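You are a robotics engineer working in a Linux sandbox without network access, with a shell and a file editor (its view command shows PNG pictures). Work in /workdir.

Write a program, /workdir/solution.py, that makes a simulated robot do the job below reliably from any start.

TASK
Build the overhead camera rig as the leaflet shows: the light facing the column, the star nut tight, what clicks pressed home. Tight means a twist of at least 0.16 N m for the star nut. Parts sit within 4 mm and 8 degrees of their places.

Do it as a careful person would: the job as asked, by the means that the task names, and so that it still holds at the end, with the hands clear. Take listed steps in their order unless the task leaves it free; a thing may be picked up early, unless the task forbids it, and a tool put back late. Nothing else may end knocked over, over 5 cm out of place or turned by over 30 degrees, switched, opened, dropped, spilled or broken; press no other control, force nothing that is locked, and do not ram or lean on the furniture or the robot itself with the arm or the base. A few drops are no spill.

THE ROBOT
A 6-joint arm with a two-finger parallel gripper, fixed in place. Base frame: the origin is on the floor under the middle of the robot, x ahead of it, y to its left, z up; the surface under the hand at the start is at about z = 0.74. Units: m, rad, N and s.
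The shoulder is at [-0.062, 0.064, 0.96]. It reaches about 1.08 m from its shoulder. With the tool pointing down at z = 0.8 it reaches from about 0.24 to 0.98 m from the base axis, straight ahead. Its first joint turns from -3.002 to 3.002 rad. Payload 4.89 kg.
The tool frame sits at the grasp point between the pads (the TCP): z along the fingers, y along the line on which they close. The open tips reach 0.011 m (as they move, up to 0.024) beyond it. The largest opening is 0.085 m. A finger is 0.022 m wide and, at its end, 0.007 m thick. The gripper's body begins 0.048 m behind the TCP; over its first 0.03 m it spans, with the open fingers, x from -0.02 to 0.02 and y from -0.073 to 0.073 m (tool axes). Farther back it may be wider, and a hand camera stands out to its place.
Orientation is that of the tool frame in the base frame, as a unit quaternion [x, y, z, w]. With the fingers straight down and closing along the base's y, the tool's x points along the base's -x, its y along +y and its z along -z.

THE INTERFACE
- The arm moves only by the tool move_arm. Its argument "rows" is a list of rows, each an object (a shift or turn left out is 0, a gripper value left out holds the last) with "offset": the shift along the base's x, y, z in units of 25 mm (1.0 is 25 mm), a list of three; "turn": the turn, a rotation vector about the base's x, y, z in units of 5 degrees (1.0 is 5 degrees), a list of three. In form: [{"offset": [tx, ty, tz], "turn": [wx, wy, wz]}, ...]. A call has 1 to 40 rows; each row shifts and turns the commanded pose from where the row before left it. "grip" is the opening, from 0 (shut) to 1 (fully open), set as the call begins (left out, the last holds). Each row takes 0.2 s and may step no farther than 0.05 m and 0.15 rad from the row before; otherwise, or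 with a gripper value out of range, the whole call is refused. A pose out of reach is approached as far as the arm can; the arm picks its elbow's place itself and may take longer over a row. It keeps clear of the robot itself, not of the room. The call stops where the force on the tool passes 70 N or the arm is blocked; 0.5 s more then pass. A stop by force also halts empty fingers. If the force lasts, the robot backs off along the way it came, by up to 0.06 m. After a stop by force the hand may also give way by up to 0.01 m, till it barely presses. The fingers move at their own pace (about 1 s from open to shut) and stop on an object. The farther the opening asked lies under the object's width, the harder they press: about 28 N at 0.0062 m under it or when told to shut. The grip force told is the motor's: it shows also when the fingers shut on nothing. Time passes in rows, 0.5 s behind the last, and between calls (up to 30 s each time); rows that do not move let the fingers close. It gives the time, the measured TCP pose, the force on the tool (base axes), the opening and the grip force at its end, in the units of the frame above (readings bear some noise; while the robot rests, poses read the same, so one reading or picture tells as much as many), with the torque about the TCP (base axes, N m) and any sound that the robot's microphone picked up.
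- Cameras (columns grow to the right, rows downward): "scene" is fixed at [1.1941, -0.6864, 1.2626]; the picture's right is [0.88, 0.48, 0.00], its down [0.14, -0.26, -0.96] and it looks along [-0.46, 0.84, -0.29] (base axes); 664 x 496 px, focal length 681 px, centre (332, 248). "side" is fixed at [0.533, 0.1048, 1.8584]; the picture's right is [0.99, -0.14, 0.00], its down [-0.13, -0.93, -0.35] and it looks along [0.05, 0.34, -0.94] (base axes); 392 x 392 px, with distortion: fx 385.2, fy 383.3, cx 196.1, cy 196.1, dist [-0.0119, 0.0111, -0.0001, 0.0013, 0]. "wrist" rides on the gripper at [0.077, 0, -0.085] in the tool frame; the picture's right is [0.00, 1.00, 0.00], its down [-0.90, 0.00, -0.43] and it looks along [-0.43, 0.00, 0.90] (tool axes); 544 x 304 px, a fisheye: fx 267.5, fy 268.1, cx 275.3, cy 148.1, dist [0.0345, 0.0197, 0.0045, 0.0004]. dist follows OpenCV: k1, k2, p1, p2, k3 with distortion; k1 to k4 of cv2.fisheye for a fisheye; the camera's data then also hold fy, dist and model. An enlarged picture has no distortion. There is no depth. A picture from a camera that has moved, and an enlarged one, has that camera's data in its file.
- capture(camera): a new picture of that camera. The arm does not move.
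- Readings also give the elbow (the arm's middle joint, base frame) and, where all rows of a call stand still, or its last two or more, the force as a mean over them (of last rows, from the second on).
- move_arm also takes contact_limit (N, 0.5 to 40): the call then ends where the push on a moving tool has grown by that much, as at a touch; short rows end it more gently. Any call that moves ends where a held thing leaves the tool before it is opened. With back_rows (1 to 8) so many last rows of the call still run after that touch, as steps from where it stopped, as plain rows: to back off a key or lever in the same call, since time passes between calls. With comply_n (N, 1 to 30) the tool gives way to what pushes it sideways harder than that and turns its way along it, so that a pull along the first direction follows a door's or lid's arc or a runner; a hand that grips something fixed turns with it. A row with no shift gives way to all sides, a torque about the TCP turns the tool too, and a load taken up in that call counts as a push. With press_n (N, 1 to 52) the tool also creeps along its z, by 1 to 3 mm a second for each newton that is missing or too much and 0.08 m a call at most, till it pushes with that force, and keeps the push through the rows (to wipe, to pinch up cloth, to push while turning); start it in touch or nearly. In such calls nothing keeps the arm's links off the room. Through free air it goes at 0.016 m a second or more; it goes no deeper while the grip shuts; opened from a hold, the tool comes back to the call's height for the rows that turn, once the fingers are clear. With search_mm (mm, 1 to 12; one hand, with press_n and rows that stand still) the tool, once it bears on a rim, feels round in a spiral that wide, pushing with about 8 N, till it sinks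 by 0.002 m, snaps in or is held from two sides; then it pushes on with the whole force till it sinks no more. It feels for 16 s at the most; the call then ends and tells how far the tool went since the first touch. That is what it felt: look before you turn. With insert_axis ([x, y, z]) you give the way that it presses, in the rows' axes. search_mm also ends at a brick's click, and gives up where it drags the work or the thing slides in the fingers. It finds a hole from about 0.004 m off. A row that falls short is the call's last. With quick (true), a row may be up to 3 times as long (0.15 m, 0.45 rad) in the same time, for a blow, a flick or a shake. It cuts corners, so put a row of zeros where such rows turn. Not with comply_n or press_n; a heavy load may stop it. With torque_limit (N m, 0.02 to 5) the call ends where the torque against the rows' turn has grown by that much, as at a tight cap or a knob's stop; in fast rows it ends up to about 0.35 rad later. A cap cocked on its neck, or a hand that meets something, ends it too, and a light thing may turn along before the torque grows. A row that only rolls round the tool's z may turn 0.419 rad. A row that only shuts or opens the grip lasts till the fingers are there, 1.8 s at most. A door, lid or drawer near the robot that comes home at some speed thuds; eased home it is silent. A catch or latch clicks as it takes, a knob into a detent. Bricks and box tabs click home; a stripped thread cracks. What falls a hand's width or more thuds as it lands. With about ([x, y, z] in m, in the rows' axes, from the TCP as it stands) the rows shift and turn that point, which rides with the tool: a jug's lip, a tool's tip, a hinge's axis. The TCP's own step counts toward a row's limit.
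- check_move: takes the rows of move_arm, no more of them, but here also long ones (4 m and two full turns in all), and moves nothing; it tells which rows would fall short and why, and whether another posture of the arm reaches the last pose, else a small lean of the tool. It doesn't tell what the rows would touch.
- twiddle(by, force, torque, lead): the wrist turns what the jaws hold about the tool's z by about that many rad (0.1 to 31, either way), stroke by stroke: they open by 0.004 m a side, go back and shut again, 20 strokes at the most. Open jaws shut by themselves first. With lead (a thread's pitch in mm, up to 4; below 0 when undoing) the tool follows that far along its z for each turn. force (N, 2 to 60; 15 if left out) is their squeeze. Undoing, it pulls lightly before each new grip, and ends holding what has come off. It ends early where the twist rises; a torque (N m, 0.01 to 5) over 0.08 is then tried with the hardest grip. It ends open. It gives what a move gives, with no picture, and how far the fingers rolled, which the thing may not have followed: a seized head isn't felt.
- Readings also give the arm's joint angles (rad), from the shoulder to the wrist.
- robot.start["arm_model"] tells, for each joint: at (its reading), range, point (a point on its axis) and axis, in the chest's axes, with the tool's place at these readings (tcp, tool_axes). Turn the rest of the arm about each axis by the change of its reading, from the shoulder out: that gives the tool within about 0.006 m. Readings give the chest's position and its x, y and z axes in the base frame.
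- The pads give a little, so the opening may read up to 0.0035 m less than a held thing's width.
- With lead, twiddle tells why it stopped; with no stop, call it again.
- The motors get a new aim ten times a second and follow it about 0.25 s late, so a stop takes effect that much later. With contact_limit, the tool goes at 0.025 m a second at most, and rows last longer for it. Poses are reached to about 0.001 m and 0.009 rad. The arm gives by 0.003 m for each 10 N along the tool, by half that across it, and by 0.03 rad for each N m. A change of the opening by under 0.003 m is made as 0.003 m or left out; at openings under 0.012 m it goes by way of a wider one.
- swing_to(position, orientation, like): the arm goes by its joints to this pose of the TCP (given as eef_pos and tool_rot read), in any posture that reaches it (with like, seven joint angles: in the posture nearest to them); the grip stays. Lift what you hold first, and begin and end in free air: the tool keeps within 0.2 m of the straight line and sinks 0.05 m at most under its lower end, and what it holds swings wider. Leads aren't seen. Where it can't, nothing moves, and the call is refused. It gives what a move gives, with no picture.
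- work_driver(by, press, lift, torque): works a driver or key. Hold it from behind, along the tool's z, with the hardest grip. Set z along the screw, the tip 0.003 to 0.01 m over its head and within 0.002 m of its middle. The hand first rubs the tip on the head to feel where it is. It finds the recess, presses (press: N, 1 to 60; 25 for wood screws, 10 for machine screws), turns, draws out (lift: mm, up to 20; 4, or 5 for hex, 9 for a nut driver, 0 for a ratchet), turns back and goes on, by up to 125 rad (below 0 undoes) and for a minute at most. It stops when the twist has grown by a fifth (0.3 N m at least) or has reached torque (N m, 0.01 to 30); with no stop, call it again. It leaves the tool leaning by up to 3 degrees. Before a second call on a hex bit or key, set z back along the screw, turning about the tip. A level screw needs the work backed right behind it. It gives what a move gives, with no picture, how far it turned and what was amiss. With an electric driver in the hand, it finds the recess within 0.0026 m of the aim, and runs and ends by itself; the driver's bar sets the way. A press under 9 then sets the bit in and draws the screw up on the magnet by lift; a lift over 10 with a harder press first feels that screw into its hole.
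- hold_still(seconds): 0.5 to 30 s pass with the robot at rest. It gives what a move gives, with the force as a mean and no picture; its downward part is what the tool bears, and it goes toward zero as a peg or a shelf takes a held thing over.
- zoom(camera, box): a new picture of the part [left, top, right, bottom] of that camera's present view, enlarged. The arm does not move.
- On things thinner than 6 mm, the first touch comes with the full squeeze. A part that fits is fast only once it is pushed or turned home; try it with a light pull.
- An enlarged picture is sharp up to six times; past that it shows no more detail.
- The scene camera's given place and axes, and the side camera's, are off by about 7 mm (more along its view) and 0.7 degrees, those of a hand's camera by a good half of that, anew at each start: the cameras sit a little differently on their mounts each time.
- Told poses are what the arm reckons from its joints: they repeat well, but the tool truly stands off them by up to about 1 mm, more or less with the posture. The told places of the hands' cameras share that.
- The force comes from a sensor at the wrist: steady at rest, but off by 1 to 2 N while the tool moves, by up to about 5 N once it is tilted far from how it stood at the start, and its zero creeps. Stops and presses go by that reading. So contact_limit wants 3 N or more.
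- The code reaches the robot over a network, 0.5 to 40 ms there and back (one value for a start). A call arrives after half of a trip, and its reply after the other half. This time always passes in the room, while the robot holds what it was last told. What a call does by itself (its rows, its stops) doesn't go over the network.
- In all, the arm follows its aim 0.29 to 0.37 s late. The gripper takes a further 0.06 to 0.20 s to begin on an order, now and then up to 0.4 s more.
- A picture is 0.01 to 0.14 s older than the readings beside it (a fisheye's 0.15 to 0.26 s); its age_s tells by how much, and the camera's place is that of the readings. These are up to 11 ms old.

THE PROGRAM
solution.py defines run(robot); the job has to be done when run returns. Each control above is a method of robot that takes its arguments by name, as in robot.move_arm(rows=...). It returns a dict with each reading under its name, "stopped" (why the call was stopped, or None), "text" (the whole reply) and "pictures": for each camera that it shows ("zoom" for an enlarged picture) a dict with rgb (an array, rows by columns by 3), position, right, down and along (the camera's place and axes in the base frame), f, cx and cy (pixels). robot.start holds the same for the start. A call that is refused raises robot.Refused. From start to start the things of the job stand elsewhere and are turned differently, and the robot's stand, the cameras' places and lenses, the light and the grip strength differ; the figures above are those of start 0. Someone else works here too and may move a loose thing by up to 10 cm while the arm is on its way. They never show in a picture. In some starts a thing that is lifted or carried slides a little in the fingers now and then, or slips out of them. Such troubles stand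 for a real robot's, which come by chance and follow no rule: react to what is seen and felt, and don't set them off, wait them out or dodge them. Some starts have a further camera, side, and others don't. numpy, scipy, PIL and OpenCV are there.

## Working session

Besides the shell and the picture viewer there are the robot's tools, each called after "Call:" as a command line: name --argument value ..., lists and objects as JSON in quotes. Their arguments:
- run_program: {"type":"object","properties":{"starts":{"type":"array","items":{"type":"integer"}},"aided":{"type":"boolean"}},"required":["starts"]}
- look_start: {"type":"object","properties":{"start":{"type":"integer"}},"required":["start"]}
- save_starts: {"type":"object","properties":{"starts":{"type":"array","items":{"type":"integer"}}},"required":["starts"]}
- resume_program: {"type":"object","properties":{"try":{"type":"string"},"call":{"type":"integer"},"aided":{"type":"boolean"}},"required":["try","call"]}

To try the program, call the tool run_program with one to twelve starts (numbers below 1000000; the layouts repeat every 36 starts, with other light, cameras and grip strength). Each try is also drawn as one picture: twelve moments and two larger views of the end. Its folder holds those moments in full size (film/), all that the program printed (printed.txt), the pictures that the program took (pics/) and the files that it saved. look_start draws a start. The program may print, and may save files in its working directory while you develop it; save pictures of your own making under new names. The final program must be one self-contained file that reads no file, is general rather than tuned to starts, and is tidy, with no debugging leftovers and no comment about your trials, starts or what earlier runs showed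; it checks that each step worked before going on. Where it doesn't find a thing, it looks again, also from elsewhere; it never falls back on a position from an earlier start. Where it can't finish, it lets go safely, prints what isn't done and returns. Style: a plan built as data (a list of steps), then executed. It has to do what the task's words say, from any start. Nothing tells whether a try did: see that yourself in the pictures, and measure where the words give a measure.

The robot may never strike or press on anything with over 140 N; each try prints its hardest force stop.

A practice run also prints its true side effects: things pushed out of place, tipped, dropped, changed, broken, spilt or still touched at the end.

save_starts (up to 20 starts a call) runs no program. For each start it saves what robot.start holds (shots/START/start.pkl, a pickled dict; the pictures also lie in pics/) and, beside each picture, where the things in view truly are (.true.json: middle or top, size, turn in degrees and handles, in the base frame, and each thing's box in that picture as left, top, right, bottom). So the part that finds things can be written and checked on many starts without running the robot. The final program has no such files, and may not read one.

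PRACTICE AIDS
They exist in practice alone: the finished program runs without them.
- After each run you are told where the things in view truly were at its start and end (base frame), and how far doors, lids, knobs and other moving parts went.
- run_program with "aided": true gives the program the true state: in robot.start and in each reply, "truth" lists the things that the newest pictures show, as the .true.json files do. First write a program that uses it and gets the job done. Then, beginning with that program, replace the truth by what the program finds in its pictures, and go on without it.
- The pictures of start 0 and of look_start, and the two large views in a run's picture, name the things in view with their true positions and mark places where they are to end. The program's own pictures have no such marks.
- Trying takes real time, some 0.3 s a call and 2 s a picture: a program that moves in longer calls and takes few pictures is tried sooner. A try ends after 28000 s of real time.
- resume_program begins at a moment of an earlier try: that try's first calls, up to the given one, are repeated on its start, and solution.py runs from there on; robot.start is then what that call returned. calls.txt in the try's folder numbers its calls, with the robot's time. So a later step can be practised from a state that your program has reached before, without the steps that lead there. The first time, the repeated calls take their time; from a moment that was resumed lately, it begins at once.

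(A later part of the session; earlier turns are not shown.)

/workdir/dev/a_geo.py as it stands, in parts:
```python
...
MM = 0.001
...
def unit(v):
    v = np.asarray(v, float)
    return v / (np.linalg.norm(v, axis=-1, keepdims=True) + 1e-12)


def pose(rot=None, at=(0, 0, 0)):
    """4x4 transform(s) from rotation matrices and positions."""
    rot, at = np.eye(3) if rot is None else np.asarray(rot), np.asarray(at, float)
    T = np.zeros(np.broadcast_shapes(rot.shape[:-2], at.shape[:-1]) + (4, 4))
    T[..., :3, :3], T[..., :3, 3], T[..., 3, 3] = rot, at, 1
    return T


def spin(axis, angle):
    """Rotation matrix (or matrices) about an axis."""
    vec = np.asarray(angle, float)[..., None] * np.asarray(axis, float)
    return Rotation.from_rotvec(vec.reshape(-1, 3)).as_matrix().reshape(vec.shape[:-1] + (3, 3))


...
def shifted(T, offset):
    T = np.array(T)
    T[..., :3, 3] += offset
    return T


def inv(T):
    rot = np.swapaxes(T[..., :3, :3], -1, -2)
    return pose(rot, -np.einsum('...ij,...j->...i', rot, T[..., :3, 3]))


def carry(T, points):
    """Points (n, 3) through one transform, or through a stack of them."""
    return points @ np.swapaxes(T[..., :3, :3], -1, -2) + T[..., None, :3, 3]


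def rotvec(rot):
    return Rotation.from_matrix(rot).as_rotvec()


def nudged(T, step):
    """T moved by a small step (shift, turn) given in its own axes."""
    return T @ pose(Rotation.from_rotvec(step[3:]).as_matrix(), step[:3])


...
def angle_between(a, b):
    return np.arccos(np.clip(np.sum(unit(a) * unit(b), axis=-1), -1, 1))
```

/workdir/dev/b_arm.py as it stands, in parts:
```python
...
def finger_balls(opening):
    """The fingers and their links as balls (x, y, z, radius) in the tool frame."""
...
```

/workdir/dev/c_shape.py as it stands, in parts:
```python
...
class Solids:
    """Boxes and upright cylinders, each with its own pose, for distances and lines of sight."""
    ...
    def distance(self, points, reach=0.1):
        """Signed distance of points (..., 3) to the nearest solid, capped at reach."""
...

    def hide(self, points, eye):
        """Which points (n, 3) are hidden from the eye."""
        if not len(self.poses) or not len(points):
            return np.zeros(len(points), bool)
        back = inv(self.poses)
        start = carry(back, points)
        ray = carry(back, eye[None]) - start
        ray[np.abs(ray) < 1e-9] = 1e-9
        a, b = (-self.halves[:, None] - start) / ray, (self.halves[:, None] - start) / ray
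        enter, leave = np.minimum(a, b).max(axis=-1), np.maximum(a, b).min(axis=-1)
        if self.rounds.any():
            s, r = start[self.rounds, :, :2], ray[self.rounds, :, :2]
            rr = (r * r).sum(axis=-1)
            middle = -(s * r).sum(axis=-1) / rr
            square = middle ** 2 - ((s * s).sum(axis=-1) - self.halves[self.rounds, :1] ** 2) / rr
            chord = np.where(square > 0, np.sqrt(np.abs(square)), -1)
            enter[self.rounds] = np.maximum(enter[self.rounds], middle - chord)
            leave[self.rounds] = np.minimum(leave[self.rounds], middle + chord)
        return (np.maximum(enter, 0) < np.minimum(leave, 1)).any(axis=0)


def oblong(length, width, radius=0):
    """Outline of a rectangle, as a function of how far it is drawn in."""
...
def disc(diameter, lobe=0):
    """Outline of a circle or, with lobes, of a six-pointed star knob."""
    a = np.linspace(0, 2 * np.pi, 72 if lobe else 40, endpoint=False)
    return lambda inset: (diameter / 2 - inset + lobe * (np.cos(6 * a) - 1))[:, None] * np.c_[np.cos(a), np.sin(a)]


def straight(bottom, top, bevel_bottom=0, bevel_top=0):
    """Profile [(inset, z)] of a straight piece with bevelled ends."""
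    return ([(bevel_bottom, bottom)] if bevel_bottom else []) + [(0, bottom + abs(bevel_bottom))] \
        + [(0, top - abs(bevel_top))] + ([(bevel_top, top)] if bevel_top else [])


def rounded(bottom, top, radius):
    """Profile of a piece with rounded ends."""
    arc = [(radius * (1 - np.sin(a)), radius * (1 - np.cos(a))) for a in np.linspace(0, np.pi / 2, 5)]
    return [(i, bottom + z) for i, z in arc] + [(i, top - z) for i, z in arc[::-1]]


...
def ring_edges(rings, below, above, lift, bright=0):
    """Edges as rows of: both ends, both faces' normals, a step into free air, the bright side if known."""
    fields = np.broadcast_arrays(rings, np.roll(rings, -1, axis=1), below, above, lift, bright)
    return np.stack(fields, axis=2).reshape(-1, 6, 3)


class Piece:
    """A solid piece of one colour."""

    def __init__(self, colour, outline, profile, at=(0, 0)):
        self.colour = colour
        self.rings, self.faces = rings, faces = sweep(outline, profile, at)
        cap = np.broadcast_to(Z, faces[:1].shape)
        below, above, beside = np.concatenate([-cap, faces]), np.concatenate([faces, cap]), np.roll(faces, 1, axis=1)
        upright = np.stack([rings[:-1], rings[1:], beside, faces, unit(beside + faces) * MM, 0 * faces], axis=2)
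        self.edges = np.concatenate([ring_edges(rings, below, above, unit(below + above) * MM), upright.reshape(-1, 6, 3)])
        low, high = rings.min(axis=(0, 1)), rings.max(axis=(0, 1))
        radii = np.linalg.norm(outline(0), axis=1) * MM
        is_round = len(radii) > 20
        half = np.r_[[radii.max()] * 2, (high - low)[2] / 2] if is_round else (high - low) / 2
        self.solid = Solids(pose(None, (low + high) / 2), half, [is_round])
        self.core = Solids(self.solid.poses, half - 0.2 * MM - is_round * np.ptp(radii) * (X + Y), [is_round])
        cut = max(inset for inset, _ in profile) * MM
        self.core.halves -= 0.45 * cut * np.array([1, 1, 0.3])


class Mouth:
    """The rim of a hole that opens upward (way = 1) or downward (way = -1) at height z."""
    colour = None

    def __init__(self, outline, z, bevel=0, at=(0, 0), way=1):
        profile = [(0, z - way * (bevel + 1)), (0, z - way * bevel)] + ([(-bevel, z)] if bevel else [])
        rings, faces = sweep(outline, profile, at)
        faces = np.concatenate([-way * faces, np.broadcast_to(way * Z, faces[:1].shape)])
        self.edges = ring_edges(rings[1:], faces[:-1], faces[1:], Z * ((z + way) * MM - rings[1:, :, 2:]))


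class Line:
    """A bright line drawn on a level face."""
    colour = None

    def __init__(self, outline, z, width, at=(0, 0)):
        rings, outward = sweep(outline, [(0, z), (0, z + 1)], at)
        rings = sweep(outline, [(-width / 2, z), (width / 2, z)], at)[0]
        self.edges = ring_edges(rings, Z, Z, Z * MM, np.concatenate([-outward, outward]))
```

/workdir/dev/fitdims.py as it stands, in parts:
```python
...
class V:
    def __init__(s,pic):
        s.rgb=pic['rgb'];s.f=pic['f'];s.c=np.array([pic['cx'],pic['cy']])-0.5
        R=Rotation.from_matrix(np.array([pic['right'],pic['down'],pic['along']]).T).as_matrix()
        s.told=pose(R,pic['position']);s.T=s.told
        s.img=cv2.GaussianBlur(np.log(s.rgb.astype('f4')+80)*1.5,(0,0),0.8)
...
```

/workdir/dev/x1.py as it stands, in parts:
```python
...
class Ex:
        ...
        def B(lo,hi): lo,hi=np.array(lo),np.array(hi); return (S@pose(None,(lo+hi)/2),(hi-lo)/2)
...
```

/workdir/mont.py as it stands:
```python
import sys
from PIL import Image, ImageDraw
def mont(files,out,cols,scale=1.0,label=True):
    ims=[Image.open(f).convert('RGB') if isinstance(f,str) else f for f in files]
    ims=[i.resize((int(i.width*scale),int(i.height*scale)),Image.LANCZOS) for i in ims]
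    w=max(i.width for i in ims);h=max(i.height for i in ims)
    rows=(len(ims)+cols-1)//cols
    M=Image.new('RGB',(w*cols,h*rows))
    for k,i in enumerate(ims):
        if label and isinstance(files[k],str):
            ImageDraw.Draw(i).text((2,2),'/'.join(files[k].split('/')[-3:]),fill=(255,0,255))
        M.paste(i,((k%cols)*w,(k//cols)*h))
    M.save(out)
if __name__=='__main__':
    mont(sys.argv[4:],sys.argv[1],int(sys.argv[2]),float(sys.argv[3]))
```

View /tmp/m.png

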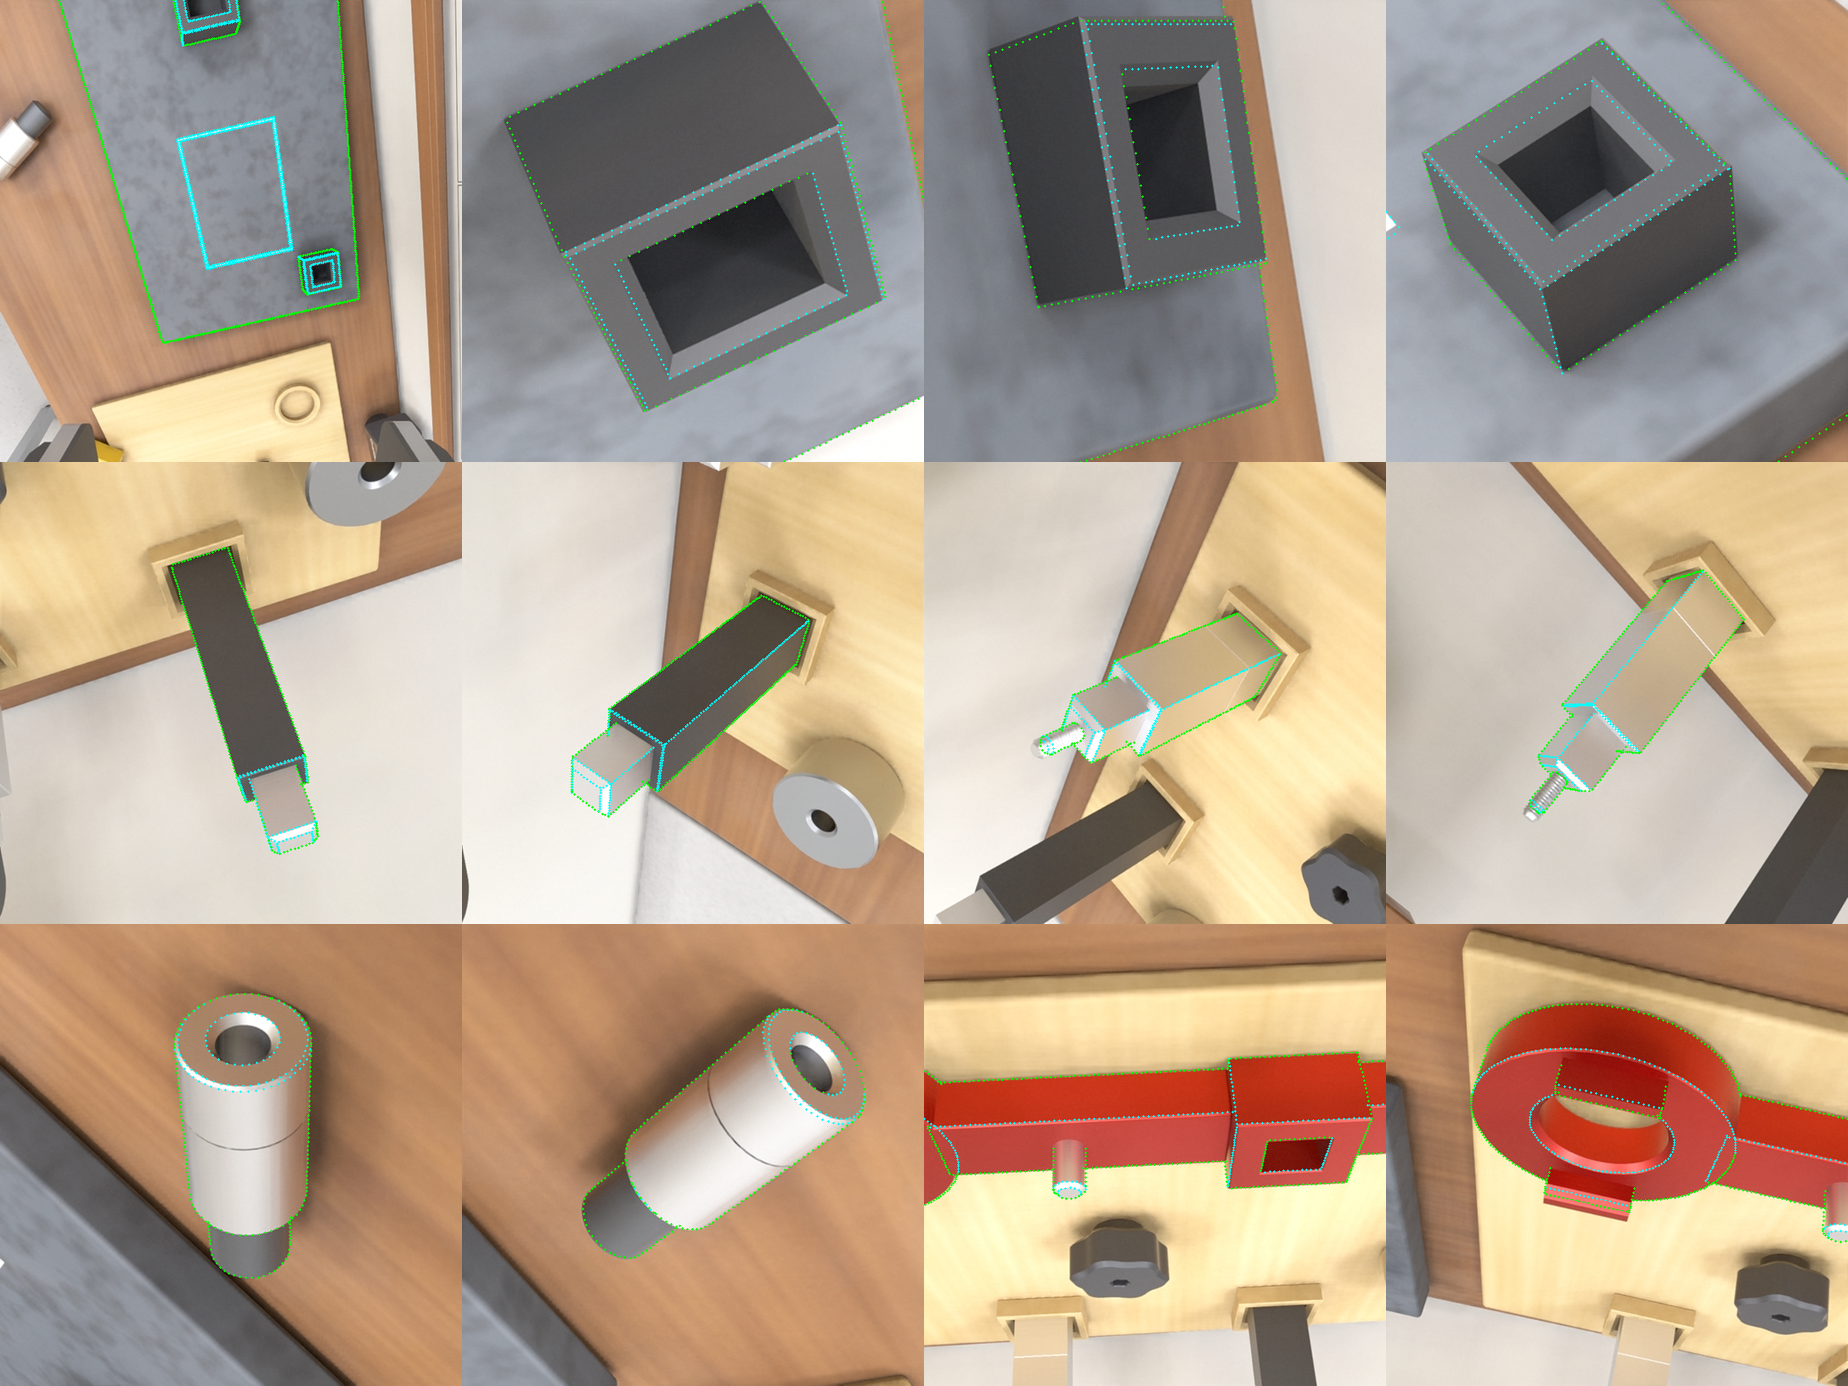

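```bash
cd /workdir && python3 - <<'E'
s=open('dev/c_shape.py').read()
s=s.replace("""        self.core.halves -= 0.45 * cut * np.array([1, 1, 0.3])
""","""        self.core.halves -= 0.45 * cut * np.array([1, 1, 0.3])

    def triangles(self):
        \"\"\"The surface as triangles (n, 3, 3) that turn anticlockwise seen from outside.\"\"\"
        ends = self.rings[[0, -1]].mean(axis=1, keepdims=True) + 0 * self.rings[:1]
        here = np.concatenate([ends[:1], self.rings, ends[1:]])
        onward = np.roll(here, -1, axis=1)
        halves = [(here[:-1], onward[:-1], onward[1:]), (here[:-1], onward[1:], here[1:])]
        return np.concatenate([np.stack(corners, axis=2).reshape(-1, 3, 3) for corners in halves])
""")
s=s.replace("""        self.edges = ring_edges(rings[1:], faces[:-1], faces[1:], Z * ((z + way) * MM - rings[1:, :, 2:]))
""","""        self.edges = ring_edges(rings[1:], faces[:-1], faces[1:], Z * ((z + way) * MM - rings[1:, :, 2:]))
        self.gap = Solids(pose(None, rings[-1].mean(axis=0)), np.ptp(rings[-1], axis=0) / 2 + Z * MM, [len(rings[0]) > 20])
""")
s=s.replace('''    """A solid piece of one colour."""
''','''    """A solid piece of one colour."""
    gap = Solids()
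''').replace('''    """A bright line drawn on a level face."""
    colour = None
''','''    """A bright line drawn on a level face."""
    colour, gap = None, Solids()
''')
open('dev/c_shape.py','w').write(s)
E
cat > dev/d_parts.py <<'E'
# ---------------------------------------------------------------- the parts

COLOURS = BLACK, SLATE, METAL, WHITE, RED, BLUE, YELLOW, PINE, TEAK = range(1, 10)
UPRIGHT, INVERTED = np.eye(3), spin(X, np.pi)
ON_FRONT, ON_BACK, ON_SIDE = spin(Y, -np.pi / 2), spin(Y, np.pi / 2), spin(X, np.pi / 2)


def sphere_points(count):
    z = 1 - (2 * np.arange(count) + 1) / count
    turn = np.arange(count) * np.pi * (3 - np.sqrt(5))
    return np.c_[np.sqrt(1 - z * z) * np.cos(turn), np.sqrt(1 - z * z) * np.sin(turn), z]


def spread(weights, count):
    """Indices of `count` items, picked evenly by weight."""
    total = np.cumsum(weights)
    return np.searchsorted(total, (np.arange(count) + 0.5) / count * total[-1])


class Part:
    """A thing's shape in its own frame, z up as assembled.

    turns: how many equal turns about z leave it the same; rests: the ways it can lie;
    holds: (height in mm, closing axis, width in mm) of the places where the pads may take it.
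    """
    DIRECTIONS = sphere_points(400)
    SKETCH_EDGES, SKETCH_SKIN = 48, 24

    def __init__(self, name, pieces, turns=1, rests=(UPRIGHT,), holds=(), spacing=1.5):
        self.name, self.turns, self.rests, self.holds = name, turns, rests, holds
        self.symmetries = pose(spin(Z, np.arange(turns) * 2 * np.pi / turns))
        bodies = [piece for piece in pieces if piece.colour]
        self.solids = sum((piece.solid for piece in bodies), Solids())
        self.core = sum((piece.core for piece in bodies), Solids())
        self.corners = np.concatenate([piece.rings.reshape(-1, 3) for piece in bodies])
        self.centre = (self.corners.min(axis=0) + self.corners.max(axis=0)) / 2
        self.radius = np.linalg.norm(self.corners - self.centre, axis=1).max()
        self._sample_edges(np.concatenate([piece.edges for piece in pieces]), spacing * MM)
        self._sample_skin(bodies, sum((piece.gap for piece in pieces), Solids()))
        self.hull = np.concatenate([self.skin[::6], self.corners[::1 + len(self.corners) // 100]])
        self.sketched = np.zeros(len(self.DIRECTIONS), bool)
        self.sketch_points = np.zeros((len(self.DIRECTIONS), 2 * self.SKETCH_EDGES + self.SKETCH_SKIN, 3), np.float32)
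        self.sketch_colours = np.zeros((len(self.DIRECTIONS), self.SKETCH_SKIN), int)

    def _sample_edges(self, edges, spacing):
        lengths = np.linalg.norm(edges[:, 1] - edges[:, 0], axis=1)
        total = np.cumsum(lengths)
        along = np.arange(spacing / 2, total[-1], spacing)
        which = np.searchsorted(total, along)
        start, end, self.left, self.right, self.lift, self.bright = edges[which].transpose(1, 0, 2)
        self.tangents = unit(end - start)
        self.points = end - self.tangents * (total[which] - along)[:, None]
        self.creased = ((self.left * self.right).sum(axis=1) < 0.87) | self.bright.any(axis=1)

    def _sample_skin(self, bodies, gaps):
        meshes = [piece.triangles() for piece in bodies]
        colours = np.repeat([piece.colour for piece in bodies], [len(mesh) for mesh in meshes])
        mesh = np.concatenate(meshes)
        areas = np.cross(mesh[:, 1] - mesh[:, 0], mesh[:, 2] - mesh[:, 0])
        which = spread(np.linalg.norm(areas, axis=1), 600)
        points = np.einsum('ni,nij->nj', np.random.default_rng(0).dirichlet([1, 1, 1], len(which)), mesh[which])
        normals = unit(areas[which])
        bare = (self.core.distance(points + normals * MM) > 0) & (gaps.distance(points) > 0)
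        self.skin, self.normals, self.colours = points[bare], normals[bare], colours[which][bare]

    def seen_edges(self, eye):
        """Indices of the edge points that show from the eye, and which of them lie on the outline."""
        sight = eye - self.points
        left, right = (sight * self.left).sum(axis=1) > 0, (sight * self.right).sum(axis=1) > 0
        seen = np.flatnonzero((left != right) | (left & self.creased))
        seen = seen[~self.core.hide(self.points[seen] + self.lift[seen] / 2, eye)]
        return seen, (left != right)[seen] | self.bright[seen].any(axis=1)

    def seen_skin(self, eye):
        """Indices of the surface points that show from the eye, and how squarely they face it."""
        facing = (unit(eye - self.skin) * self.normals).sum(axis=1)
        seen = np.flatnonzero(facing > 0.05)
        seen = seen[~self.core.hide(self.skin[seen] + self.normals[seen] * MM, eye)]
        return seen, facing[seen]

    def sketches(self, eyes):
        """For each eye: edge points, the same moved along their edges, surface points; and the latter's colours."""
        nearest = (unit(eyes - self.centre) @ self.DIRECTIONS.T).argmax(axis=1)
        for k in np.unique(nearest[~self.sketched[nearest]]):
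            eye = self.centre + self.DIRECTIONS[k] * max(0.35, 2 * self.radius)
            seen, outline = self.seen_edges(eye)
            length = np.linalg.norm(np.cross(self.tangents[seen], self.DIRECTIONS[k]), axis=1)
            edges = seen[spread(length * np.where(outline, 1, 0.4), self.SKETCH_EDGES)]
            seen, facing = self.seen_skin(eye)
            skin = seen[spread(facing, self.SKETCH_SKIN)]
            self.sketch_points[k] = np.r_[self.points[edges], self.points[edges] + self.tangents[edges] * MM, self.skin[skin]]
            self.sketch_colours[k], self.sketched[k] = self.colours[skin], True
        return self.sketch_points[nearest], self.sketch_colours[nearest]

    def laid(self, rot, foot):
        """Poses with these rotations whose middle is over `foot` and whose lowest point is level with it."""
        at = foot - rot @ self.centre
        at[..., 2] = foot[..., 2] - (rot[..., 2, :] @ self.hull.T).min(axis=-1)
        return pose(rot, at)

    def middle(self, T):
        return carry(T, self.centre[None])[..., 0, :]

    def differ(self, A, B):
        """How far two poses are apart in place and in turn, the part's symmetry allowed for."""
        turn = Rotation.from_matrix(A[:3, :3].T @ B[:3, :3] @ self.symmetries[:, :3, :3]).magnitude().min()
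        return np.linalg.norm(self.middle(A) - self.middle(B)), angle_between(A[:3, 2], B[:3, 2]) if self.turns == ROUND else turn


def socket(colour, outline, hole, bottom, top, bevel, at):
    return [Piece(colour, outline, straight(bottom, top, 0, 0.5), at), Mouth(hole, top, bevel, at)]


ROUND = 24
TABLE = Part('table', [Piece(TEAK, oblong(970, 340), straight(-2, 0), (0, -150))], spacing=6)
COLUMN_BOARD = Part('column board', [Piece(PINE, oblong(250, 240), straight(0, 8, 0, 0.5))]
                    + socket(PINE, oblong(34, 34), oblong(26, 26), 8, 16, 0, (-50, 80))
                    + socket(PINE, oblong(34, 34), oblong(26, 26), 8, 16, 0, (50, 80)), spacing=3)
CAMERA_BOARD = Part('camera board', [Piece(PINE, oblong(240, 240), straight(0, 8, 0, 0.5))]
                    + socket(PINE, disc(44), disc(36), 8, 16, 0, (-60, 80))
                    + socket(PINE, oblong(26, 26), oblong(18, 18), 8, 16, 0, (70, 80)), spacing=3)
STAND = Part('stand', [Piece(SLATE, oblong(260, 180), straight(0, 18, 0.6, 0.6)), Line(oblong(95.5, 71.5), 18, 1.7, (25, 0))]
             + socket(BLACK, oblong(36.8, 36.8), oblong(22.7, 22.7), 18, 44, 2, (-95, 0))
             + socket(BLACK, oblong(28.8, 28.8), oblong(14.7, 14.7), 18, 34, 2, (95, 55)), spacing=2)
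BLACK_COLUMN = Part('black column', [Piece(BLACK, oblong(22, 22), straight(0, 95)),
                                     Piece(METAL, oblong(15, 15), straight(95, 116, 0, 2))],
                    4, (UPRIGHT, ON_SIDE), [(76, X, 22), (58, X, 22)])
SILVER_COLUMN = Part('silver column', [Piece(METAL, oblong(22, 22), straight(0, 65)), Mouth(oblong(15.7, 15.7), 0, 2, way=-1),
                                       Piece(METAL, oblong(15, 15), straight(65, 85, 0, 2)),
                                       Piece(METAL, disc(5.7), straight(85, 100, 0, 1))],
                     4, (UPRIGHT, ON_SIDE), [(48, X, 22), (34, X, 22)])
BOOM = Part('boom', [Piece(RED, oblong(32, 32), straight(0, 19.6)), Mouth(oblong(15.8, 15.8), 20),
                     Piece(RED, oblong(70, 24), straight(0, 13.6), (-51, 0)),
                     Piece(RED, oblong(72, 24), straight(0, 13.6), (52, 0)),
                     Piece(METAL, disc(10), straight(14, 54, 0, 1.2), (-66, 0)),
                     Piece(METAL, disc(8), straight(14, 27, 0, 1.2), (57, 0)),
                     Piece(RED, disc(68), straight(0, 13.6), (120, 0)), Mouth(disc(32.4), 14, 2.5, (120, 0)),
                     Piece(RED, oblong(24, 4), straight(14, 22), (120, 25)),
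                     Piece(RED, oblong(24, 4), straight(14, 22), (120, -25))],
            1, (UPRIGHT, ON_SIDE, ON_SIDE.T, INVERTED), [(10, Y, 32)], spacing=2)
NUT = Part('star nut', [Piece(BLACK, disc(34, lobe=1.15), straight(7.4, 20, 0, 1.5)), Piece(BLACK, disc(18), straight(0, 7.4)),
                        Mouth(disc(6.3), 20), Mouth(disc(6), 0, 1, way=-1)],
           6, (UPRIGHT, INVERTED, spin(X, 0.8)), [(14, Y, 31)], spacing=1)
WEIGHT = Part('counterweight', [Piece(METAL, disc(48), straight(0, 28, 1, 1)), Mouth(disc(10.6), 28, 2),
                                Mouth(disc(10.6), 0, 2, way=-1)],
              ROUND, (UPRIGHT, ON_SIDE), [(15, X, 47.5)])
CAMERA = Part('camera', [Piece(BLACK, oblong(54, 44, 2.7), rounded(24.5, 58.5, 2.7)), Piece(BLACK, disc(31.7), straight(0, 24.5, 1.5))]
              + [Piece(BLACK, oblong(45, 3), straight(58.5, 63), (0, y)) for y in (-17.6, 17.6)]
              + [Piece(BLACK, oblong(3, 24), straight(58.5, 63), (x, 0)) for x in (-22.8, 22.8)],
              2, (UPRIGHT, ON_SIDE, ON_FRONT, INVERTED), [(43, X, 54), (45, Y, 44)])
BATTERY = Part('battery', [Piece(YELLOW, oblong(42, 30), straight(0, 22, 0, 1))],
               2, (UPRIGHT, ON_SIDE, ON_FRONT), [(14, Y, 30), (14, X, 42)], spacing=1)
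MICROPHONE = Part('microphone', [Piece(METAL, disc(22), straight(0, 40, 0.6, 0.6)), Piece(BLACK, disc(16), straight(40, 60, 0, 2)),
                                 Mouth(disc(8.3), 0, 2, way=-1)],
                  ROUND, (ON_SIDE, UPRIGHT, INVERTED), [(27, X, 22), (20, X, 22)], spacing=1)
WINDSCREEN = Part('windscreen', [Piece(BLUE, disc(36), [(0, 0), (0, 30), (7.3, 40.5)]), Mouth(disc(16.6), 0, 2, way=-1)],
                  ROUND, (UPRIGHT, ON_SIDE, INVERTED), [(19, X, 36)])
LIGHT = Part('light', [Piece(WHITE, oblong(20, 56, 3), rounded(45, 85, 3)), Piece(BLACK, oblong(14, 14), straight(0, 45))],
             1, (ON_FRONT, UPRIGHT, ON_SIDE, INVERTED), [(65, Y, 56), (65, X, 20), (33, Y, 14), (33, X, 14)])
BOARDS = [COLUMN_BOARD, CAMERA_BOARD]
LOOSE = [BOOM, WINDSCREEN, BATTERY, LIGHT, CAMERA, BLACK_COLUMN, WEIGHT, MICROPHONE, NUT, SILVER_COLUMN]

E
cat > dev/e_vision.py <<'E'
# ---------------------------------------------------------------- pictures

def camera_pose(picture):
    axes = np.array([picture['right'], picture['down'], picture['along']]).T
    return pose(Rotation.from_matrix(axes).as_matrix(), picture['position'])


def pixels(picture, points):
    """Where points in a camera's own axes show in its picture, pinhole or fisheye."""
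    flat = points[..., :2] / np.maximum(points[..., 2:], 1e-3)
    if picture.get('model') == 'fisheye':
        angle = np.arctan(np.linalg.norm(flat, axis=-1, keepdims=True))
        flat = unit(flat) * angle * np.polyval(np.r_[picture['dist'][::-1], 1], angle ** 2)
    return flat * picture['f'] + (picture['cx'], picture['cy'])


def ramp(values, low, high):
    return np.clip((values - low) / (high - low), 0, 1)


def colour_cast(pictures):
    """The colour that grey things have in these pictures, with a mean of one."""
    rgb = np.concatenate([picture[::6, ::6].reshape(-1, 3) for picture in pictures]) + 1.0
    rgb = rgb[(rgb.max(axis=1) < 250) & (rgb.max(axis=1) > 70)]
    rgb /= rgb.mean(axis=1, keepdims=True)
    return np.median(rgb[np.ptp(rgb, axis=1) < 0.36], axis=0)


def colour_maps(rgb, cast):
    """For each of COLOURS, how well each pixel agrees with it (0 to 255)."""
    smooth = cv2.GaussianBlur(rgb.astype(np.float32), (0, 0), 1.0)
    burnt = ramp(smooth.min(axis=-1), 215, 245)
    r, g, b = np.moveaxis(smooth / cast.astype(np.float32) + 12, -1, 0)
    top = np.maximum(np.maximum(r, g), b)
    warm, redness, level = np.log(r / b), np.log(r / g), top / max(np.percentile(top[::4, ::4], 85), 150)
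    grey = np.maximum(ramp(warm, 0.36, 0.2) * ramp(warm, -0.42, -0.28), burnt)
    pine = ramp(warm, 0.25, 0.4) * ramp(redness, 0.36, 0.26) * ramp(warm - redness, 0.75, 0.6)
    maps = {BLACK: ramp(np.abs(warm), 0.55, 0.35) * ramp(level, 0.62, 0.42),
            SLATE: ramp(warm, 0.06, -0.04) * ramp(warm, -0.5, -0.35) * ramp(level, 0.2, 0.32),
            METAL: np.maximum(grey * ramp(level, 0.3, 0.5), 0.5 * ramp(warm, 0.1, 0.25) * ramp(warm, 1.0, 0.8)),
            WHITE: grey * ramp(level, 0.55, 0.8),
            RED: ramp(redness, 0.6, 0.8),
            BLUE: ramp(warm, -0.35, -0.55),
            YELLOW: ramp(warm - redness, 0.55, 0.75) * ramp(redness, 0.5, 0.38),
            PINE: pine,
            TEAK: ramp(warm, 0.3, 0.45) * ramp(redness, 0.24, 0.34) * ramp(redness, 0.8, 0.6)}
    return (255 * np.stack([0 * top] + [maps[colour] for colour in COLOURS])).astype(np.uint8)


class Eye:
    """What is known of the hand camera: its told place on the tool, that place's error, its colour cast."""

    def __init__(self, picture, tool):
        self.lens, self.mount = picture, inv(tool) @ camera_pose(picture)
        self.error, self.cast = np.zeros(6), colour_cast([picture['rgb']])


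class View:
    """An enlarged picture of the hand camera, and the maps that are read from it."""
    HEADINGS = 8

    def __init__(self, picture, eye, opening):
        self.eye, self.rgb, self.told = eye, picture['rgb'], camera_pose(picture)
        self.f, self.centre = picture['f'], np.array([picture['cx'], picture['cy']]) - 0.5
        self.size = np.array(self.rgb.shape[1::-1])
        self.clear = np.ones(self.rgb.shape[:2], np.uint8)
        balls = finger_balls(opening)
        centres = carry(inv(nudged(eye.mount, eye.error)), balls[:, :3])
        for spot, radius in zip(self.project(centres), (balls[:, 3] + 3 * MM) * self.f / centres[:, 2]):
            cv2.circle(self.clear, (int(spot[0]), int(spot[1])), int(radius), 0, -1)
        self.clear[:4] = self.clear[-4:] = self.clear[:, :4] = self.clear[:, -4:] = 0

    @property
    def camera(self):
        return nudged(self.told, self.eye.error)

    @cached_property
    def shade(self):
        return cv2.GaussianBlur(1.5 * np.log(self.rgb.astype(np.float32) + 60), (0, 0), 1.0)

    @cached_property
    def colours(self):
        return colour_maps(self.rgb, self.eye.cast)

    @cached_property
    def edge_distances(self):
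        """For each heading of an edge, every pixel's distance to the nearest such edge."""
        dx, dy = ((cv2.Sobel(self.shade, cv2.CV_32F, *order) * 1000 / 8).astype(np.int16) for order in ((1, 0), (0, 1)))
        strength = np.hypot(dx, dy)
        channel = strength.argmax(axis=-1)[..., None]
        dx, dy = (np.take_along_axis(d, channel, -1)[..., 0] for d in (dx, dy))
        floor = max(16, 3 * np.median(strength.max(axis=-1)))
        edges = cv2.Canny(dx, dy, floor, 1.8 * floor, L2gradient=True) > 0
        heading = np.arctan2(-dx.astype(np.float32), dy) / np.pi * self.HEADINGS
        maps = []
        for k in range(self.HEADINGS):
            near = np.abs((heading - k + self.HEADINGS / 2) % self.HEADINGS - self.HEADINGS / 2) < 1
            maps.append(np.minimum(cv2.distanceTransform(np.uint8(~(edges & near)), cv2.DIST_L2, 3), 255))
        return np.array(maps, np.uint8)

    def project(self, points):
        """Pixels of points given in the camera's axes."""
        return points[..., :2] / np.maximum(points[..., 2:], 0.01) * self.f + self.centre.astype(points.dtype)

    def cells(self, spots):
        """Rows and columns of pixels; what lies outside the picture falls on its border."""
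        return (np.clip(spots[..., 1] + 0.5, 0, self.size[1] - 1).astype(np.intp),
                np.clip(spots[..., 0] + 0.5, 0, self.size[0] - 1).astype(np.intp))

    def cells_of(self, points):
        return self.cells(self.project(carry(inv(self.camera), points)))

    def nearest_edges(self, points, tangents, bright, blur):
        """Looks across each model edge (camera axes) for the picture's edge: its pixel, its normal, how good it is."""
        spots = self.project(points)
        along = unit(self.project(points + tangents * 1e-4) - spots)
        across = along[:, ::-1] * (1, -1)
        sigma = np.maximum(blur * self.f / points[:, 2:], 0.8)
        steps = np.arange(-int(2.5 * sigma.mean()) - 3, int(2.5 * sigma.mean()) + 4)
        grid = spots[:, None] + steps[:, None] * across[:, None]
        profile = sum(cv2.remap(self.shade, (grid + k * along[:, None]).astype(np.float32), None, cv2.INTER_LINEAR,
                                borderMode=cv2.BORDER_REPLICATE) for k in (-2, 0, 2)) / 3
        slope = (profile[:, 2:] - profile[:, :-2]) / 2
        sign = np.sign(((self.project(points + bright * 1e-4) - spots) * across).sum(axis=1, keepdims=True))
        slope = np.where(sign != 0, np.maximum(sign * slope.sum(axis=-1), 0), np.linalg.norm(slope, axis=-1))
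        before, peak, after = slope[:, :-2], slope[:, 1:-1], slope[:, 2:]
        offset = steps[2:-2] + np.clip((before - after) / (2 * (before - 2 * peak + after) - 1e-9), -1, 1)
        worth = ((peak > before) & (peak >= after)) * peak ** 2 / (peak ** 2 + 0.03 ** 2) * np.exp(-0.5 * (offset / sigma) ** 2)
        best = np.arange(len(spots)), worth.argmax(axis=1)
        return spots + offset[best][:, None] * across, across, worth[best]


def likeness(part, poses, views, blur):
    """How well each of many poses explains the views' edges, within `blur`, and their colours (0 to 1)."""
    edge_sum, colour_sum, edge_count, colour_count = np.zeros((4, len(poses)))
    n = part.SKETCH_EDGES
    for view in views:
        relative = (inv(view.camera) @ poses).astype(np.float32)
        middles = part.middle(relative)
        margin = part.radius * view.f / np.maximum(middles[:, 2:], 0.05) / 2
        framed = np.flatnonzero((np.abs(view.project(middles) - view.size / 2) < view.size / 2 + margin).all(axis=1))
        for chunk in np.array_split(framed, 1 + len(framed) // 2000) if len(framed) else ():
            points, colours = part.sketches(inv(relative[chunk])[:, :3, 3])
            spots = view.project(carry(relative[chunk], points))
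            along = spots[:, n:2 * n] - spots[:, :n]
            heading = np.rint(np.arctan2(along[..., 1], along[..., 0]) * (view.HEADINGS / np.pi)).astype(np.intp) % view.HEADINGS
            cells = view.cells(spots[:, :n])
            off = view.edge_distances[(heading, *cells)] * (middles[chunk, 2:] / view.f / blur).astype(np.float32)
            clear = view.clear[cells]
            edge_sum[chunk] += (np.exp(-0.5 * off * off) * clear).sum(axis=1)
            edge_count[chunk] += clear.sum(axis=1)
            cells = view.cells(spots[:, 2 * n:])
            clear = view.clear[cells]
            colour_sum[chunk] += (view.colours[(colours, *cells)] * clear).sum(axis=1) / 255
            colour_count[chunk] += clear.sum(axis=1)
    return edge_sum / (edge_count + 0.4 * n) * colour_sum / (colour_count + 2)


def matches(part, T, view, shift, blur, hiders):
    """The part's edge points that show in a view, with the picture's edges near them."""
    camera = nudged(view.camera, np.r_[shift, 0, 0, 0])
    relative = inv(camera) @ T
    seen, outline = part.seen_edges(inv(relative)[:3, 3])
    keep = np.flatnonzero(view.clear[view.cells(view.project(carry(relative, part.points[seen])))])
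    keep = keep[::1 + len(keep) // 350]
    keep = keep[~hiders.hide(carry(T, part.points[seen[keep]] + part.lift[seen[keep]]), camera[:3, 3])]
    if len(keep) < 12:
        return None
    seen, rot = seen[keep], relative[:3, :3]
    points, tangents = carry(relative, part.points[seen]), part.tangents[seen] @ rot.T
    spots, across, worth = view.nearest_edges(points, tangents, part.bright[seen] @ rot.T, blur)
    planes = unit(np.c_[across, -(across * (spots - view.centre)).sum(axis=1) / view.f])
    weight = np.where(outline[keep], 1, 0.5) * np.linalg.norm(np.cross(tangents, unit(points)), axis=1)
    by_part = np.c_[planes @ rot, np.cross(part.points[seen], planes @ rot)]
    return (planes * points).sum(axis=1), by_part, -np.c_[planes, np.cross(points, planes)], worth, weight


def colour_match(part, T, views, hiders):
    agree = total = 0
    for view in views:
        seen, facing = part.seen_skin((inv(T) @ view.camera)[:3, 3])
        points = carry(T, part.skin[seen] + part.normals[seen] * 0.2 * MM)
        cells = view.cells_of(points)
        weight = facing * view.clear[cells] * ~hiders.hide(points, view.camera[:3, 3])
        agree, total = agree + weight @ view.colours[(part.colours[seen], *cells)] / 255, total + weight.sum()
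    return agree / (total + 1)


Fit = namedtuple('Fit', 'pose quality')
COARSE, FINE = np.array([3, 3, 2, 2, 1.5, 1, 1, 0.7, 0.5, 0.5]) * MM, np.array([1.5, 1, 0.7, 0.5, 0.4, 0.3, 0.3]) * MM


def leeway(shift, degrees, axes=np.eye(3)):
    """Weights that tie a pose to its guess: how far it may shift (mm) along and turn about the given axes."""
    turn = np.kron(np.eye(2), axes)
    return turn @ np.diag(np.r_[np.ones(3) * shift * MM, np.radians(np.ones(3) * degrees)] ** -2) @ turn.T


def refine(part, guess, views, hiders=Solids(), blurs=COARSE, tie=leeway(10, 15), calibrate=False):
    """Fits the part's edges to the views. Each view but the last may be slightly shifted, as the arm's readings are."""
    T, shifts, eye = guess, np.zeros((len(views), 3)), views[0].eye
    hiders = hiders.between(part.middle(guess), part.radius + 0.02, [view.camera[:3, 3] for view in views])
    for blur in blurs:
        H, g = np.zeros((12 + shifts.size,) * 2), np.zeros(12 + shifts.size)
        drift = inv(guess) @ T
        H[:6, :6], g[:6] = tie, tie @ np.r_[drift[:3, 3], rotvec(drift[:3, :3])]
        H[6:12, 6:12] = leeway(5, 0.6) if calibrate else leeway(1e-3, 1e-4)
        g[6:12] = calibrate * H[6:12, 6:12] @ eye.error
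        stiffness = np.repeat(np.r_[np.full(len(views) - 1, 0.4), 0.4 if calibrate else 0.02] * MM, 3) ** -2
        H[12:, 12:], g[12:] = np.diag(stiffness), stiffness * shifts.ravel()
        found = total = 0
        for k, view in enumerate(views):
            match = matches(part, T, view, shifts[k], blur, hiders)
            if match is None:
                continue
            off, by_part, by_camera, worth, weight = match
            J = np.c_[by_part, by_camera, by_camera[:, :3]]
            W = J.T * worth * weight * min(1, 60 / len(off)) / (0.6 * blur) ** 2
            columns = np.r_[:12, 12 + 3 * k:15 + 3 * k]
            H[np.ix_(columns, columns)] += W @ J
            g[columns] += W @ off
            found, total = found + worth @ weight, total + weight.sum()
        step = -np.linalg.solve(H, g)
        T, shifts = nudged(T, step[:6]), shifts + step[12:].reshape(-1, 3)
        if calibrate:
            eye.error = eye.error + step[6:12]
    return Fit(T, found / (total + 10) * np.sqrt(colour_match(part, T, views, hiders)))


def distinct(part, poses, scores, count, apart_by):
    """Indices of the best poses, no two of them alike."""
    order = np.argsort(-scores)[:4000]
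    middles, rot = part.middle(poses[order]), poses[order, :3, :3]
    alive, chosen = scores[order] > 0.4 * scores.max(), []
    while alive.any() and len(chosen) < count:
        k = alive.argmax()
        chosen.append(order[k])
        alike = np.einsum('nij,sij->ns', rot, rot[k] @ part.symmetries[:, :3, :3]).max(axis=1) > 1 + 2 * np.cos(0.5)
        alive &= ~(alike & (np.linalg.norm(middles - middles[k], axis=1) < apart_by))
    return np.array(chosen, int)


def search(part, views, feet, rng, hiders=Solids(), rests=None, count=8):
    """The part's best fits to the views among poses that rest at these points (n, 3)."""
    views = [view for view in views if view.clear[view.cells_of(feet)].any()]
    turns, starts = max(18, int(part.radius / 4 / MM)), []
    for rest in rests or part.rests:
        about = max(1, int(np.ceil(turns / part.turns))) if abs(rest[2, 2]) > 0.99 else turns
        rot = spin(Z, np.arange(about) * 2 * np.pi / about / (part.turns if about < turns else 1)) @ rest
        at_origin = part.laid(rot, np.zeros((about, 3)))
        middles = feet + part.middle(at_origin[0])
        spots = feet[promising(part, views, middles) & (hiders.distance(middles) > 0)]
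        starts.append(shifted(np.tile(at_origin, (len(spots), 1, 1)), np.repeat(spots, about, axis=0)))
    poses = np.concatenate(starts)
    if not len(poses):
        return []
    poses = poses[distinct(part, poses, likeness(part, poses, views, 4 * MM), 6 * count, 0.012)]
    if not len(poses):
        return []
    for size, blur in ((4, 3), (4, 2.5), (3, 2), (2, 1.5), (1.5, 1.2), (1, 1)):
        steps = rng.normal(size=(len(poses), 50, 6)) * size * MM * np.r_[1, 1, 1, [1 / part.radius] * 3] * rng.random((len(poses), 50, 1))
        steps[:, 0] = 0
        turn = Rotation.from_rotvec(1.5 * steps[..., 3:].reshape(-1, 3)).as_matrix().reshape(len(poses), -1, 3, 3)
        rot = turn @ poses[:, None, :3, :3]
        trials = pose(rot, part.middle(poses)[:, None] + steps[..., :3] - rot @ part.centre)
        scores = likeness(part, trials.reshape(-1, 4, 4), views, blur * MM).reshape(len(poses), -1)
        poses = trials[np.arange(len(poses)), scores.argmax(axis=1)]
    best = distinct(part, poses, scores.max(axis=1), count, 0.008)
    return sorted((refine(part, T, views, hiders, COARSE[3:]) for T in poses[best]), key=lambda fit: -fit.quality)


def promising(part, views, middles):
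    """Which points have some of the part's colours, and an edge, near them in the views that show them."""
    good, shown = np.zeros((2, len(middles)))
    for view in views:
        cells = view.cells_of(middles)
        scale = view.f / np.linalg.norm(middles - view.camera[:3, 3], axis=1)
        coloured = np.uint8(view.colours[np.unique(part.colours)].max(axis=0) > 160)
        near_colour = cv2.distanceTransform(1 - cv2.erode(coloured, np.ones((3, 3))), cv2.DIST_L2, 3)[cells] < 10 * MM * scale
        near_edge = view.edge_distances[(slice(None), *cells)].min(axis=0) < 0.7 * part.radius * scale
        good, shown = good + near_colour * near_edge * view.clear[cells], shown + view.clear[cells]
    return good > 0.5 * shown


def find_table(pictures, base):
    """The table's frame (x along the wall, y toward it), roughly, from where pictures show wood at its height."""
    cell, half = 0.01, 130
    axis = np.arange(-half, half + 1) * cell
    plane = np.stack(np.broadcast_arrays(axis[None], axis[:, None], TABLE_HEIGHT), axis=-1)
    wood = np.zeros(plane.shape[:2], np.float32)
    for picture in pictures:
        maps = colour_maps(picture['rgb'], colour_cast([picture['rgb']])).astype(np.float32) / 255
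        evidence = np.maximum(maps[TEAK], 0.5 * maps[PINE]) - np.maximum(maps[WHITE], maps[METAL] > 0.6)
        spots = pixels(picture, carry(inv(camera_pose(picture)), plane)).astype(np.float32)
        wood += cv2.remap(evidence, spots, None, cv2.INTER_LINEAR)
    length, depth = np.rint(np.ptp(TABLE.corners, axis=0)[:2] / cell).astype(int)
    best = -np.inf, None
    for degrees in range(360):
        warp = cv2.getRotationMatrix2D((half, half), degrees, 1)
        level = cv2.warpAffine(np.clip(wood, -1, 1), warp, wood.shape)
        score = (2 * cv2.boxFilter(level, -1, (length, depth), normalize=False)
                 - cv2.boxFilter(level, -1, (length + 12, depth + 12), normalize=False))
        row, column = np.unravel_index(score.argmax(), score.shape)
        rot = spin(Z, np.radians(degrees))
        middle = rot @ (axis[column], axis[row], TABLE_HEIGHT)
        if (middle - base) @ rot[:, 1] > 0 and score.max() > best[0]:
            best = score.max(), pose(rot, middle - rot @ (TABLE.centre * (1, 1, 0)))
    return Fit(best[1], best[0] / (length * depth))

E
python3 - <<'E'
s=open('/workdir/dev/c_shape.py').read()
s=s.replace('''    def hide(self, points, eye):''','''    def between(self, point, radius, eyes):
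        """The solids that may stand between a ball and any of the eyes."""
        if not len(self.poses):
            return self
        sights = np.linspace(point, eyes, 20).reshape(-1, 3)
        outside = np.maximum(np.abs(carry(inv(self.poses), sights)) - self.halves[:, None], 0)
        near = np.linalg.norm(outside, axis=-1).min(axis=1) < radius
        return Solids(self.poses[near], self.halves[near], self.rounds[near])

    def hide(self, points, eye):''')
open('/workdir/dev/c_shape.py','w').write(s)
s=open('/workdir/dev/d_parts.py').read()
s=s.replace("ROUND = 24\n","ROUND, TABLE_HEIGHT = 24, 0.74\n")
open('/workdir/dev/d_parts.py','w').write(s)
E
cat > dev/head.py <<'E'
"""Builds the overhead camera rig: finds each part with the hand camera, seats it, and checks that it sits."""
from collections import namedtuple
from functools import cached_property

import cv2
import numpy as np
from scipy.spatial.transform import Rotation


E
cat > dev/lib.py <<'E'
import os,sys,time,pickle,glob,json
os.environ['OMP_NUM_THREADS']=os.environ['OPENBLAS_NUM_THREADS']='1'
sys.path[:0]=['/workdir','/workdir/dev']
for _f in ['/workdir/dev/head.py']+sorted(glob.glob('/workdir/dev/[a-j]_*.py')): exec(compile(open(_f).read(),_f,'exec'))
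np.set_printoptions(precision=2,suppress=True,linewidth=200)
from mont import mont
from PIL import Image
def truth(s):
    d={}
    for f in glob.glob(f'/workdir/shots/{s}/pics/*.true.json')+glob.glob(f'/workdir/shots/{s%36}/pics/*.true.json')+glob.glob(f'/workdir/shots/{s%36+36}/pics/*.true.json'):
        for t in json.load(open(f))['things']: d[t['name']]=t
    return d
def overlay(view,items,gamma=0.8):
    im=(255*(view.rgb/255.)**gamma).astype('u1');im[view.clear==0]//=2
    for i,(part,T) in enumerate(items):
        k,sil=part.seen_edges((inv(T)@view.camera)[:3,3])
        for p,s in zip(view.project(carry(inv(view.camera)@T,part.points[k])),sil):
            if 0<=p[0]<543 and 0<=p[1]<543: im[int(round(p[1])),int(round(p[0]))]=(0,255,0) if s else (0,255,255)
    return im
E
cat > dev/t1.py <<'E'
from lib import *
for s in list(range(20))+list(range(36,56)):
    d=pickle.load(open(f'shots/{s}/start.pkl','rb'));t=time.time()
    f=find_table([d['pictures'][k] for k in('scene','wrist')],np.array([0.06,0,0]))
    T=truth(s);L=T.get('leaflet')
    print(s,round(f.quality,2),np.degrees(rotvec(f.pose[:3,:3])[2]).round(),(carry(inv(f.pose),np.array([L['centre']]))[0,:2]/MM,L['yaw']) if L else '',carry(inv(f.pose),np.array([[0.06,0,0]]))[0,:2],round(time.time()-t,2))
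E
python3 dev/t1.py
```

```text
0 0.85 -45.0  [-0.05 -0.88] 0.27
1 0.69 -44.0  [-0.06 -0.92] 0.24
2 0.91 -44.0 (array([-1.98,  3.25]), -45.0) [-0.04 -0.78] 0.23
3 0.78 -43.0 (array([14.83, 21.91]), -45.0) [-0.04 -0.81] 0.23
4 0.71 -46.0 (array([-0.37, -2.78]), -45.0) [-0.11 -0.79] 0.23
5 0.71 -47.0 (array([-7.28, -0.14]), -45.0) [-0.1  -0.84] 0.23
6 0.72 -44.0 (array([-10.23,  13.64]), -45.0) [-0.05 -0.87] 0.24
7 0.82 -45.0  [ 0.08 -0.87] 0.23
8 0.58 -45.0 (array([4.14, 4.49]), -45.0) [ 0.03 -0.78] 0.24
9 0.81 -45.0  [-0.09 -0.86] 0.23
10 0.75 -45.0 (array([3.84, 5.19]), -45.0) [-0.07 -0.78] 0.24
11 0.79 -45.0 (array([-5.65,  4.69]), -45.0) [-0.03 -0.83] 0.23
12 0.78 -136.0  [-0.15 -0.67] 0.24
13 0.77 -44.0 (array([ 9.3, -7.6]), -45.0) [-0.13 -0.84] 0.24
14 0.74 -45.0  [-0.02 -0.93] 0.24
15 0.91 -45.0 (array([ 4.35, -5.31]), -45.0) [-0.02 -0.84] 0.24
16 0.74 -45.0 (array([23.64, 14.49]), -45.0) [ 0.   -0.77] 0.24
17 0.92 -135.0 (array([-6.16, -5.22]), -135.0) [-0.16 -0.69] 0.23
18 0.78 -45.0  [-0.03 -0.89] 0.23
19 0.91 -45.0 (array([13.84,  5.19]), -45.0) [-0.06 -0.78] 0.24
36 0.81 -44.0  [-0.08 -0.86] 0.23
37 0.8 -44.0  [-0.07 -0.92] 0.24
38 0.84 -46.0 (array([-10.76,   5.47]), -45.0) [-0.02 -0.78] 0.24
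39 0.73 -44.0 (array([-0.4 ,  3.43]), -45.0) [-0.04 -0.83] 0.23
40 0.63 -46.0 (array([9.63, 7.22]), -45.0) [-0.1  -0.78] 0.23
41 0.75 -41.0 (array([-1076.04,   241.17]), -45.0) [-1.25 -0.58] 0.23
42 0.9 -45.0 (array([3.64, 4.9 ]), -45.0) [-0.02 -0.88] 0.22
43 0.85 -45.0  [ 0.08 -0.89] 0.23
44 0.74 -45.0 (array([-15.86,  -5.51]), -45.0) [ 0.01 -0.79] 0.24
45 0.79 -43.0  [-0.12 -0.89] 0.22
46 0.77 -44.0 (array([-11.77,   3.08]), -45.0) [-0.1  -0.78] 0.22
47 0.85 -45.0 (array([4.35, 4.69]), -45.0) [-0.02 -0.83] 0.22
48 0.81 -134.0  [-0.17 -0.68] 0.22
49 0.77 -45.0 (array([-15.95,  -4.6 ]), -45.0) [-0.14 -0.84] 0.23
50 0.71 -46.0  [ 0.01 -0.92] 0.23
51 0.77 -45.0 (array([-5.65,  4.69]), -45.0) [-0.03 -0.83] 0.23
52 0.8 -45.0 (array([43.64, -5.51]), -45.0) [ 0.02 -0.79] 0.23
53 0.85 -136.0 (array([ 11.18, -13.34]), -135.0) [-0.13 -0.7 ] 0.23
54 0.78 -45.0  [-0.02 -0.87] 0.23
55 0.85 -44.0 (array([18.23,  3.08]), -45.0) [-0.07 -0.78] 0.27
```

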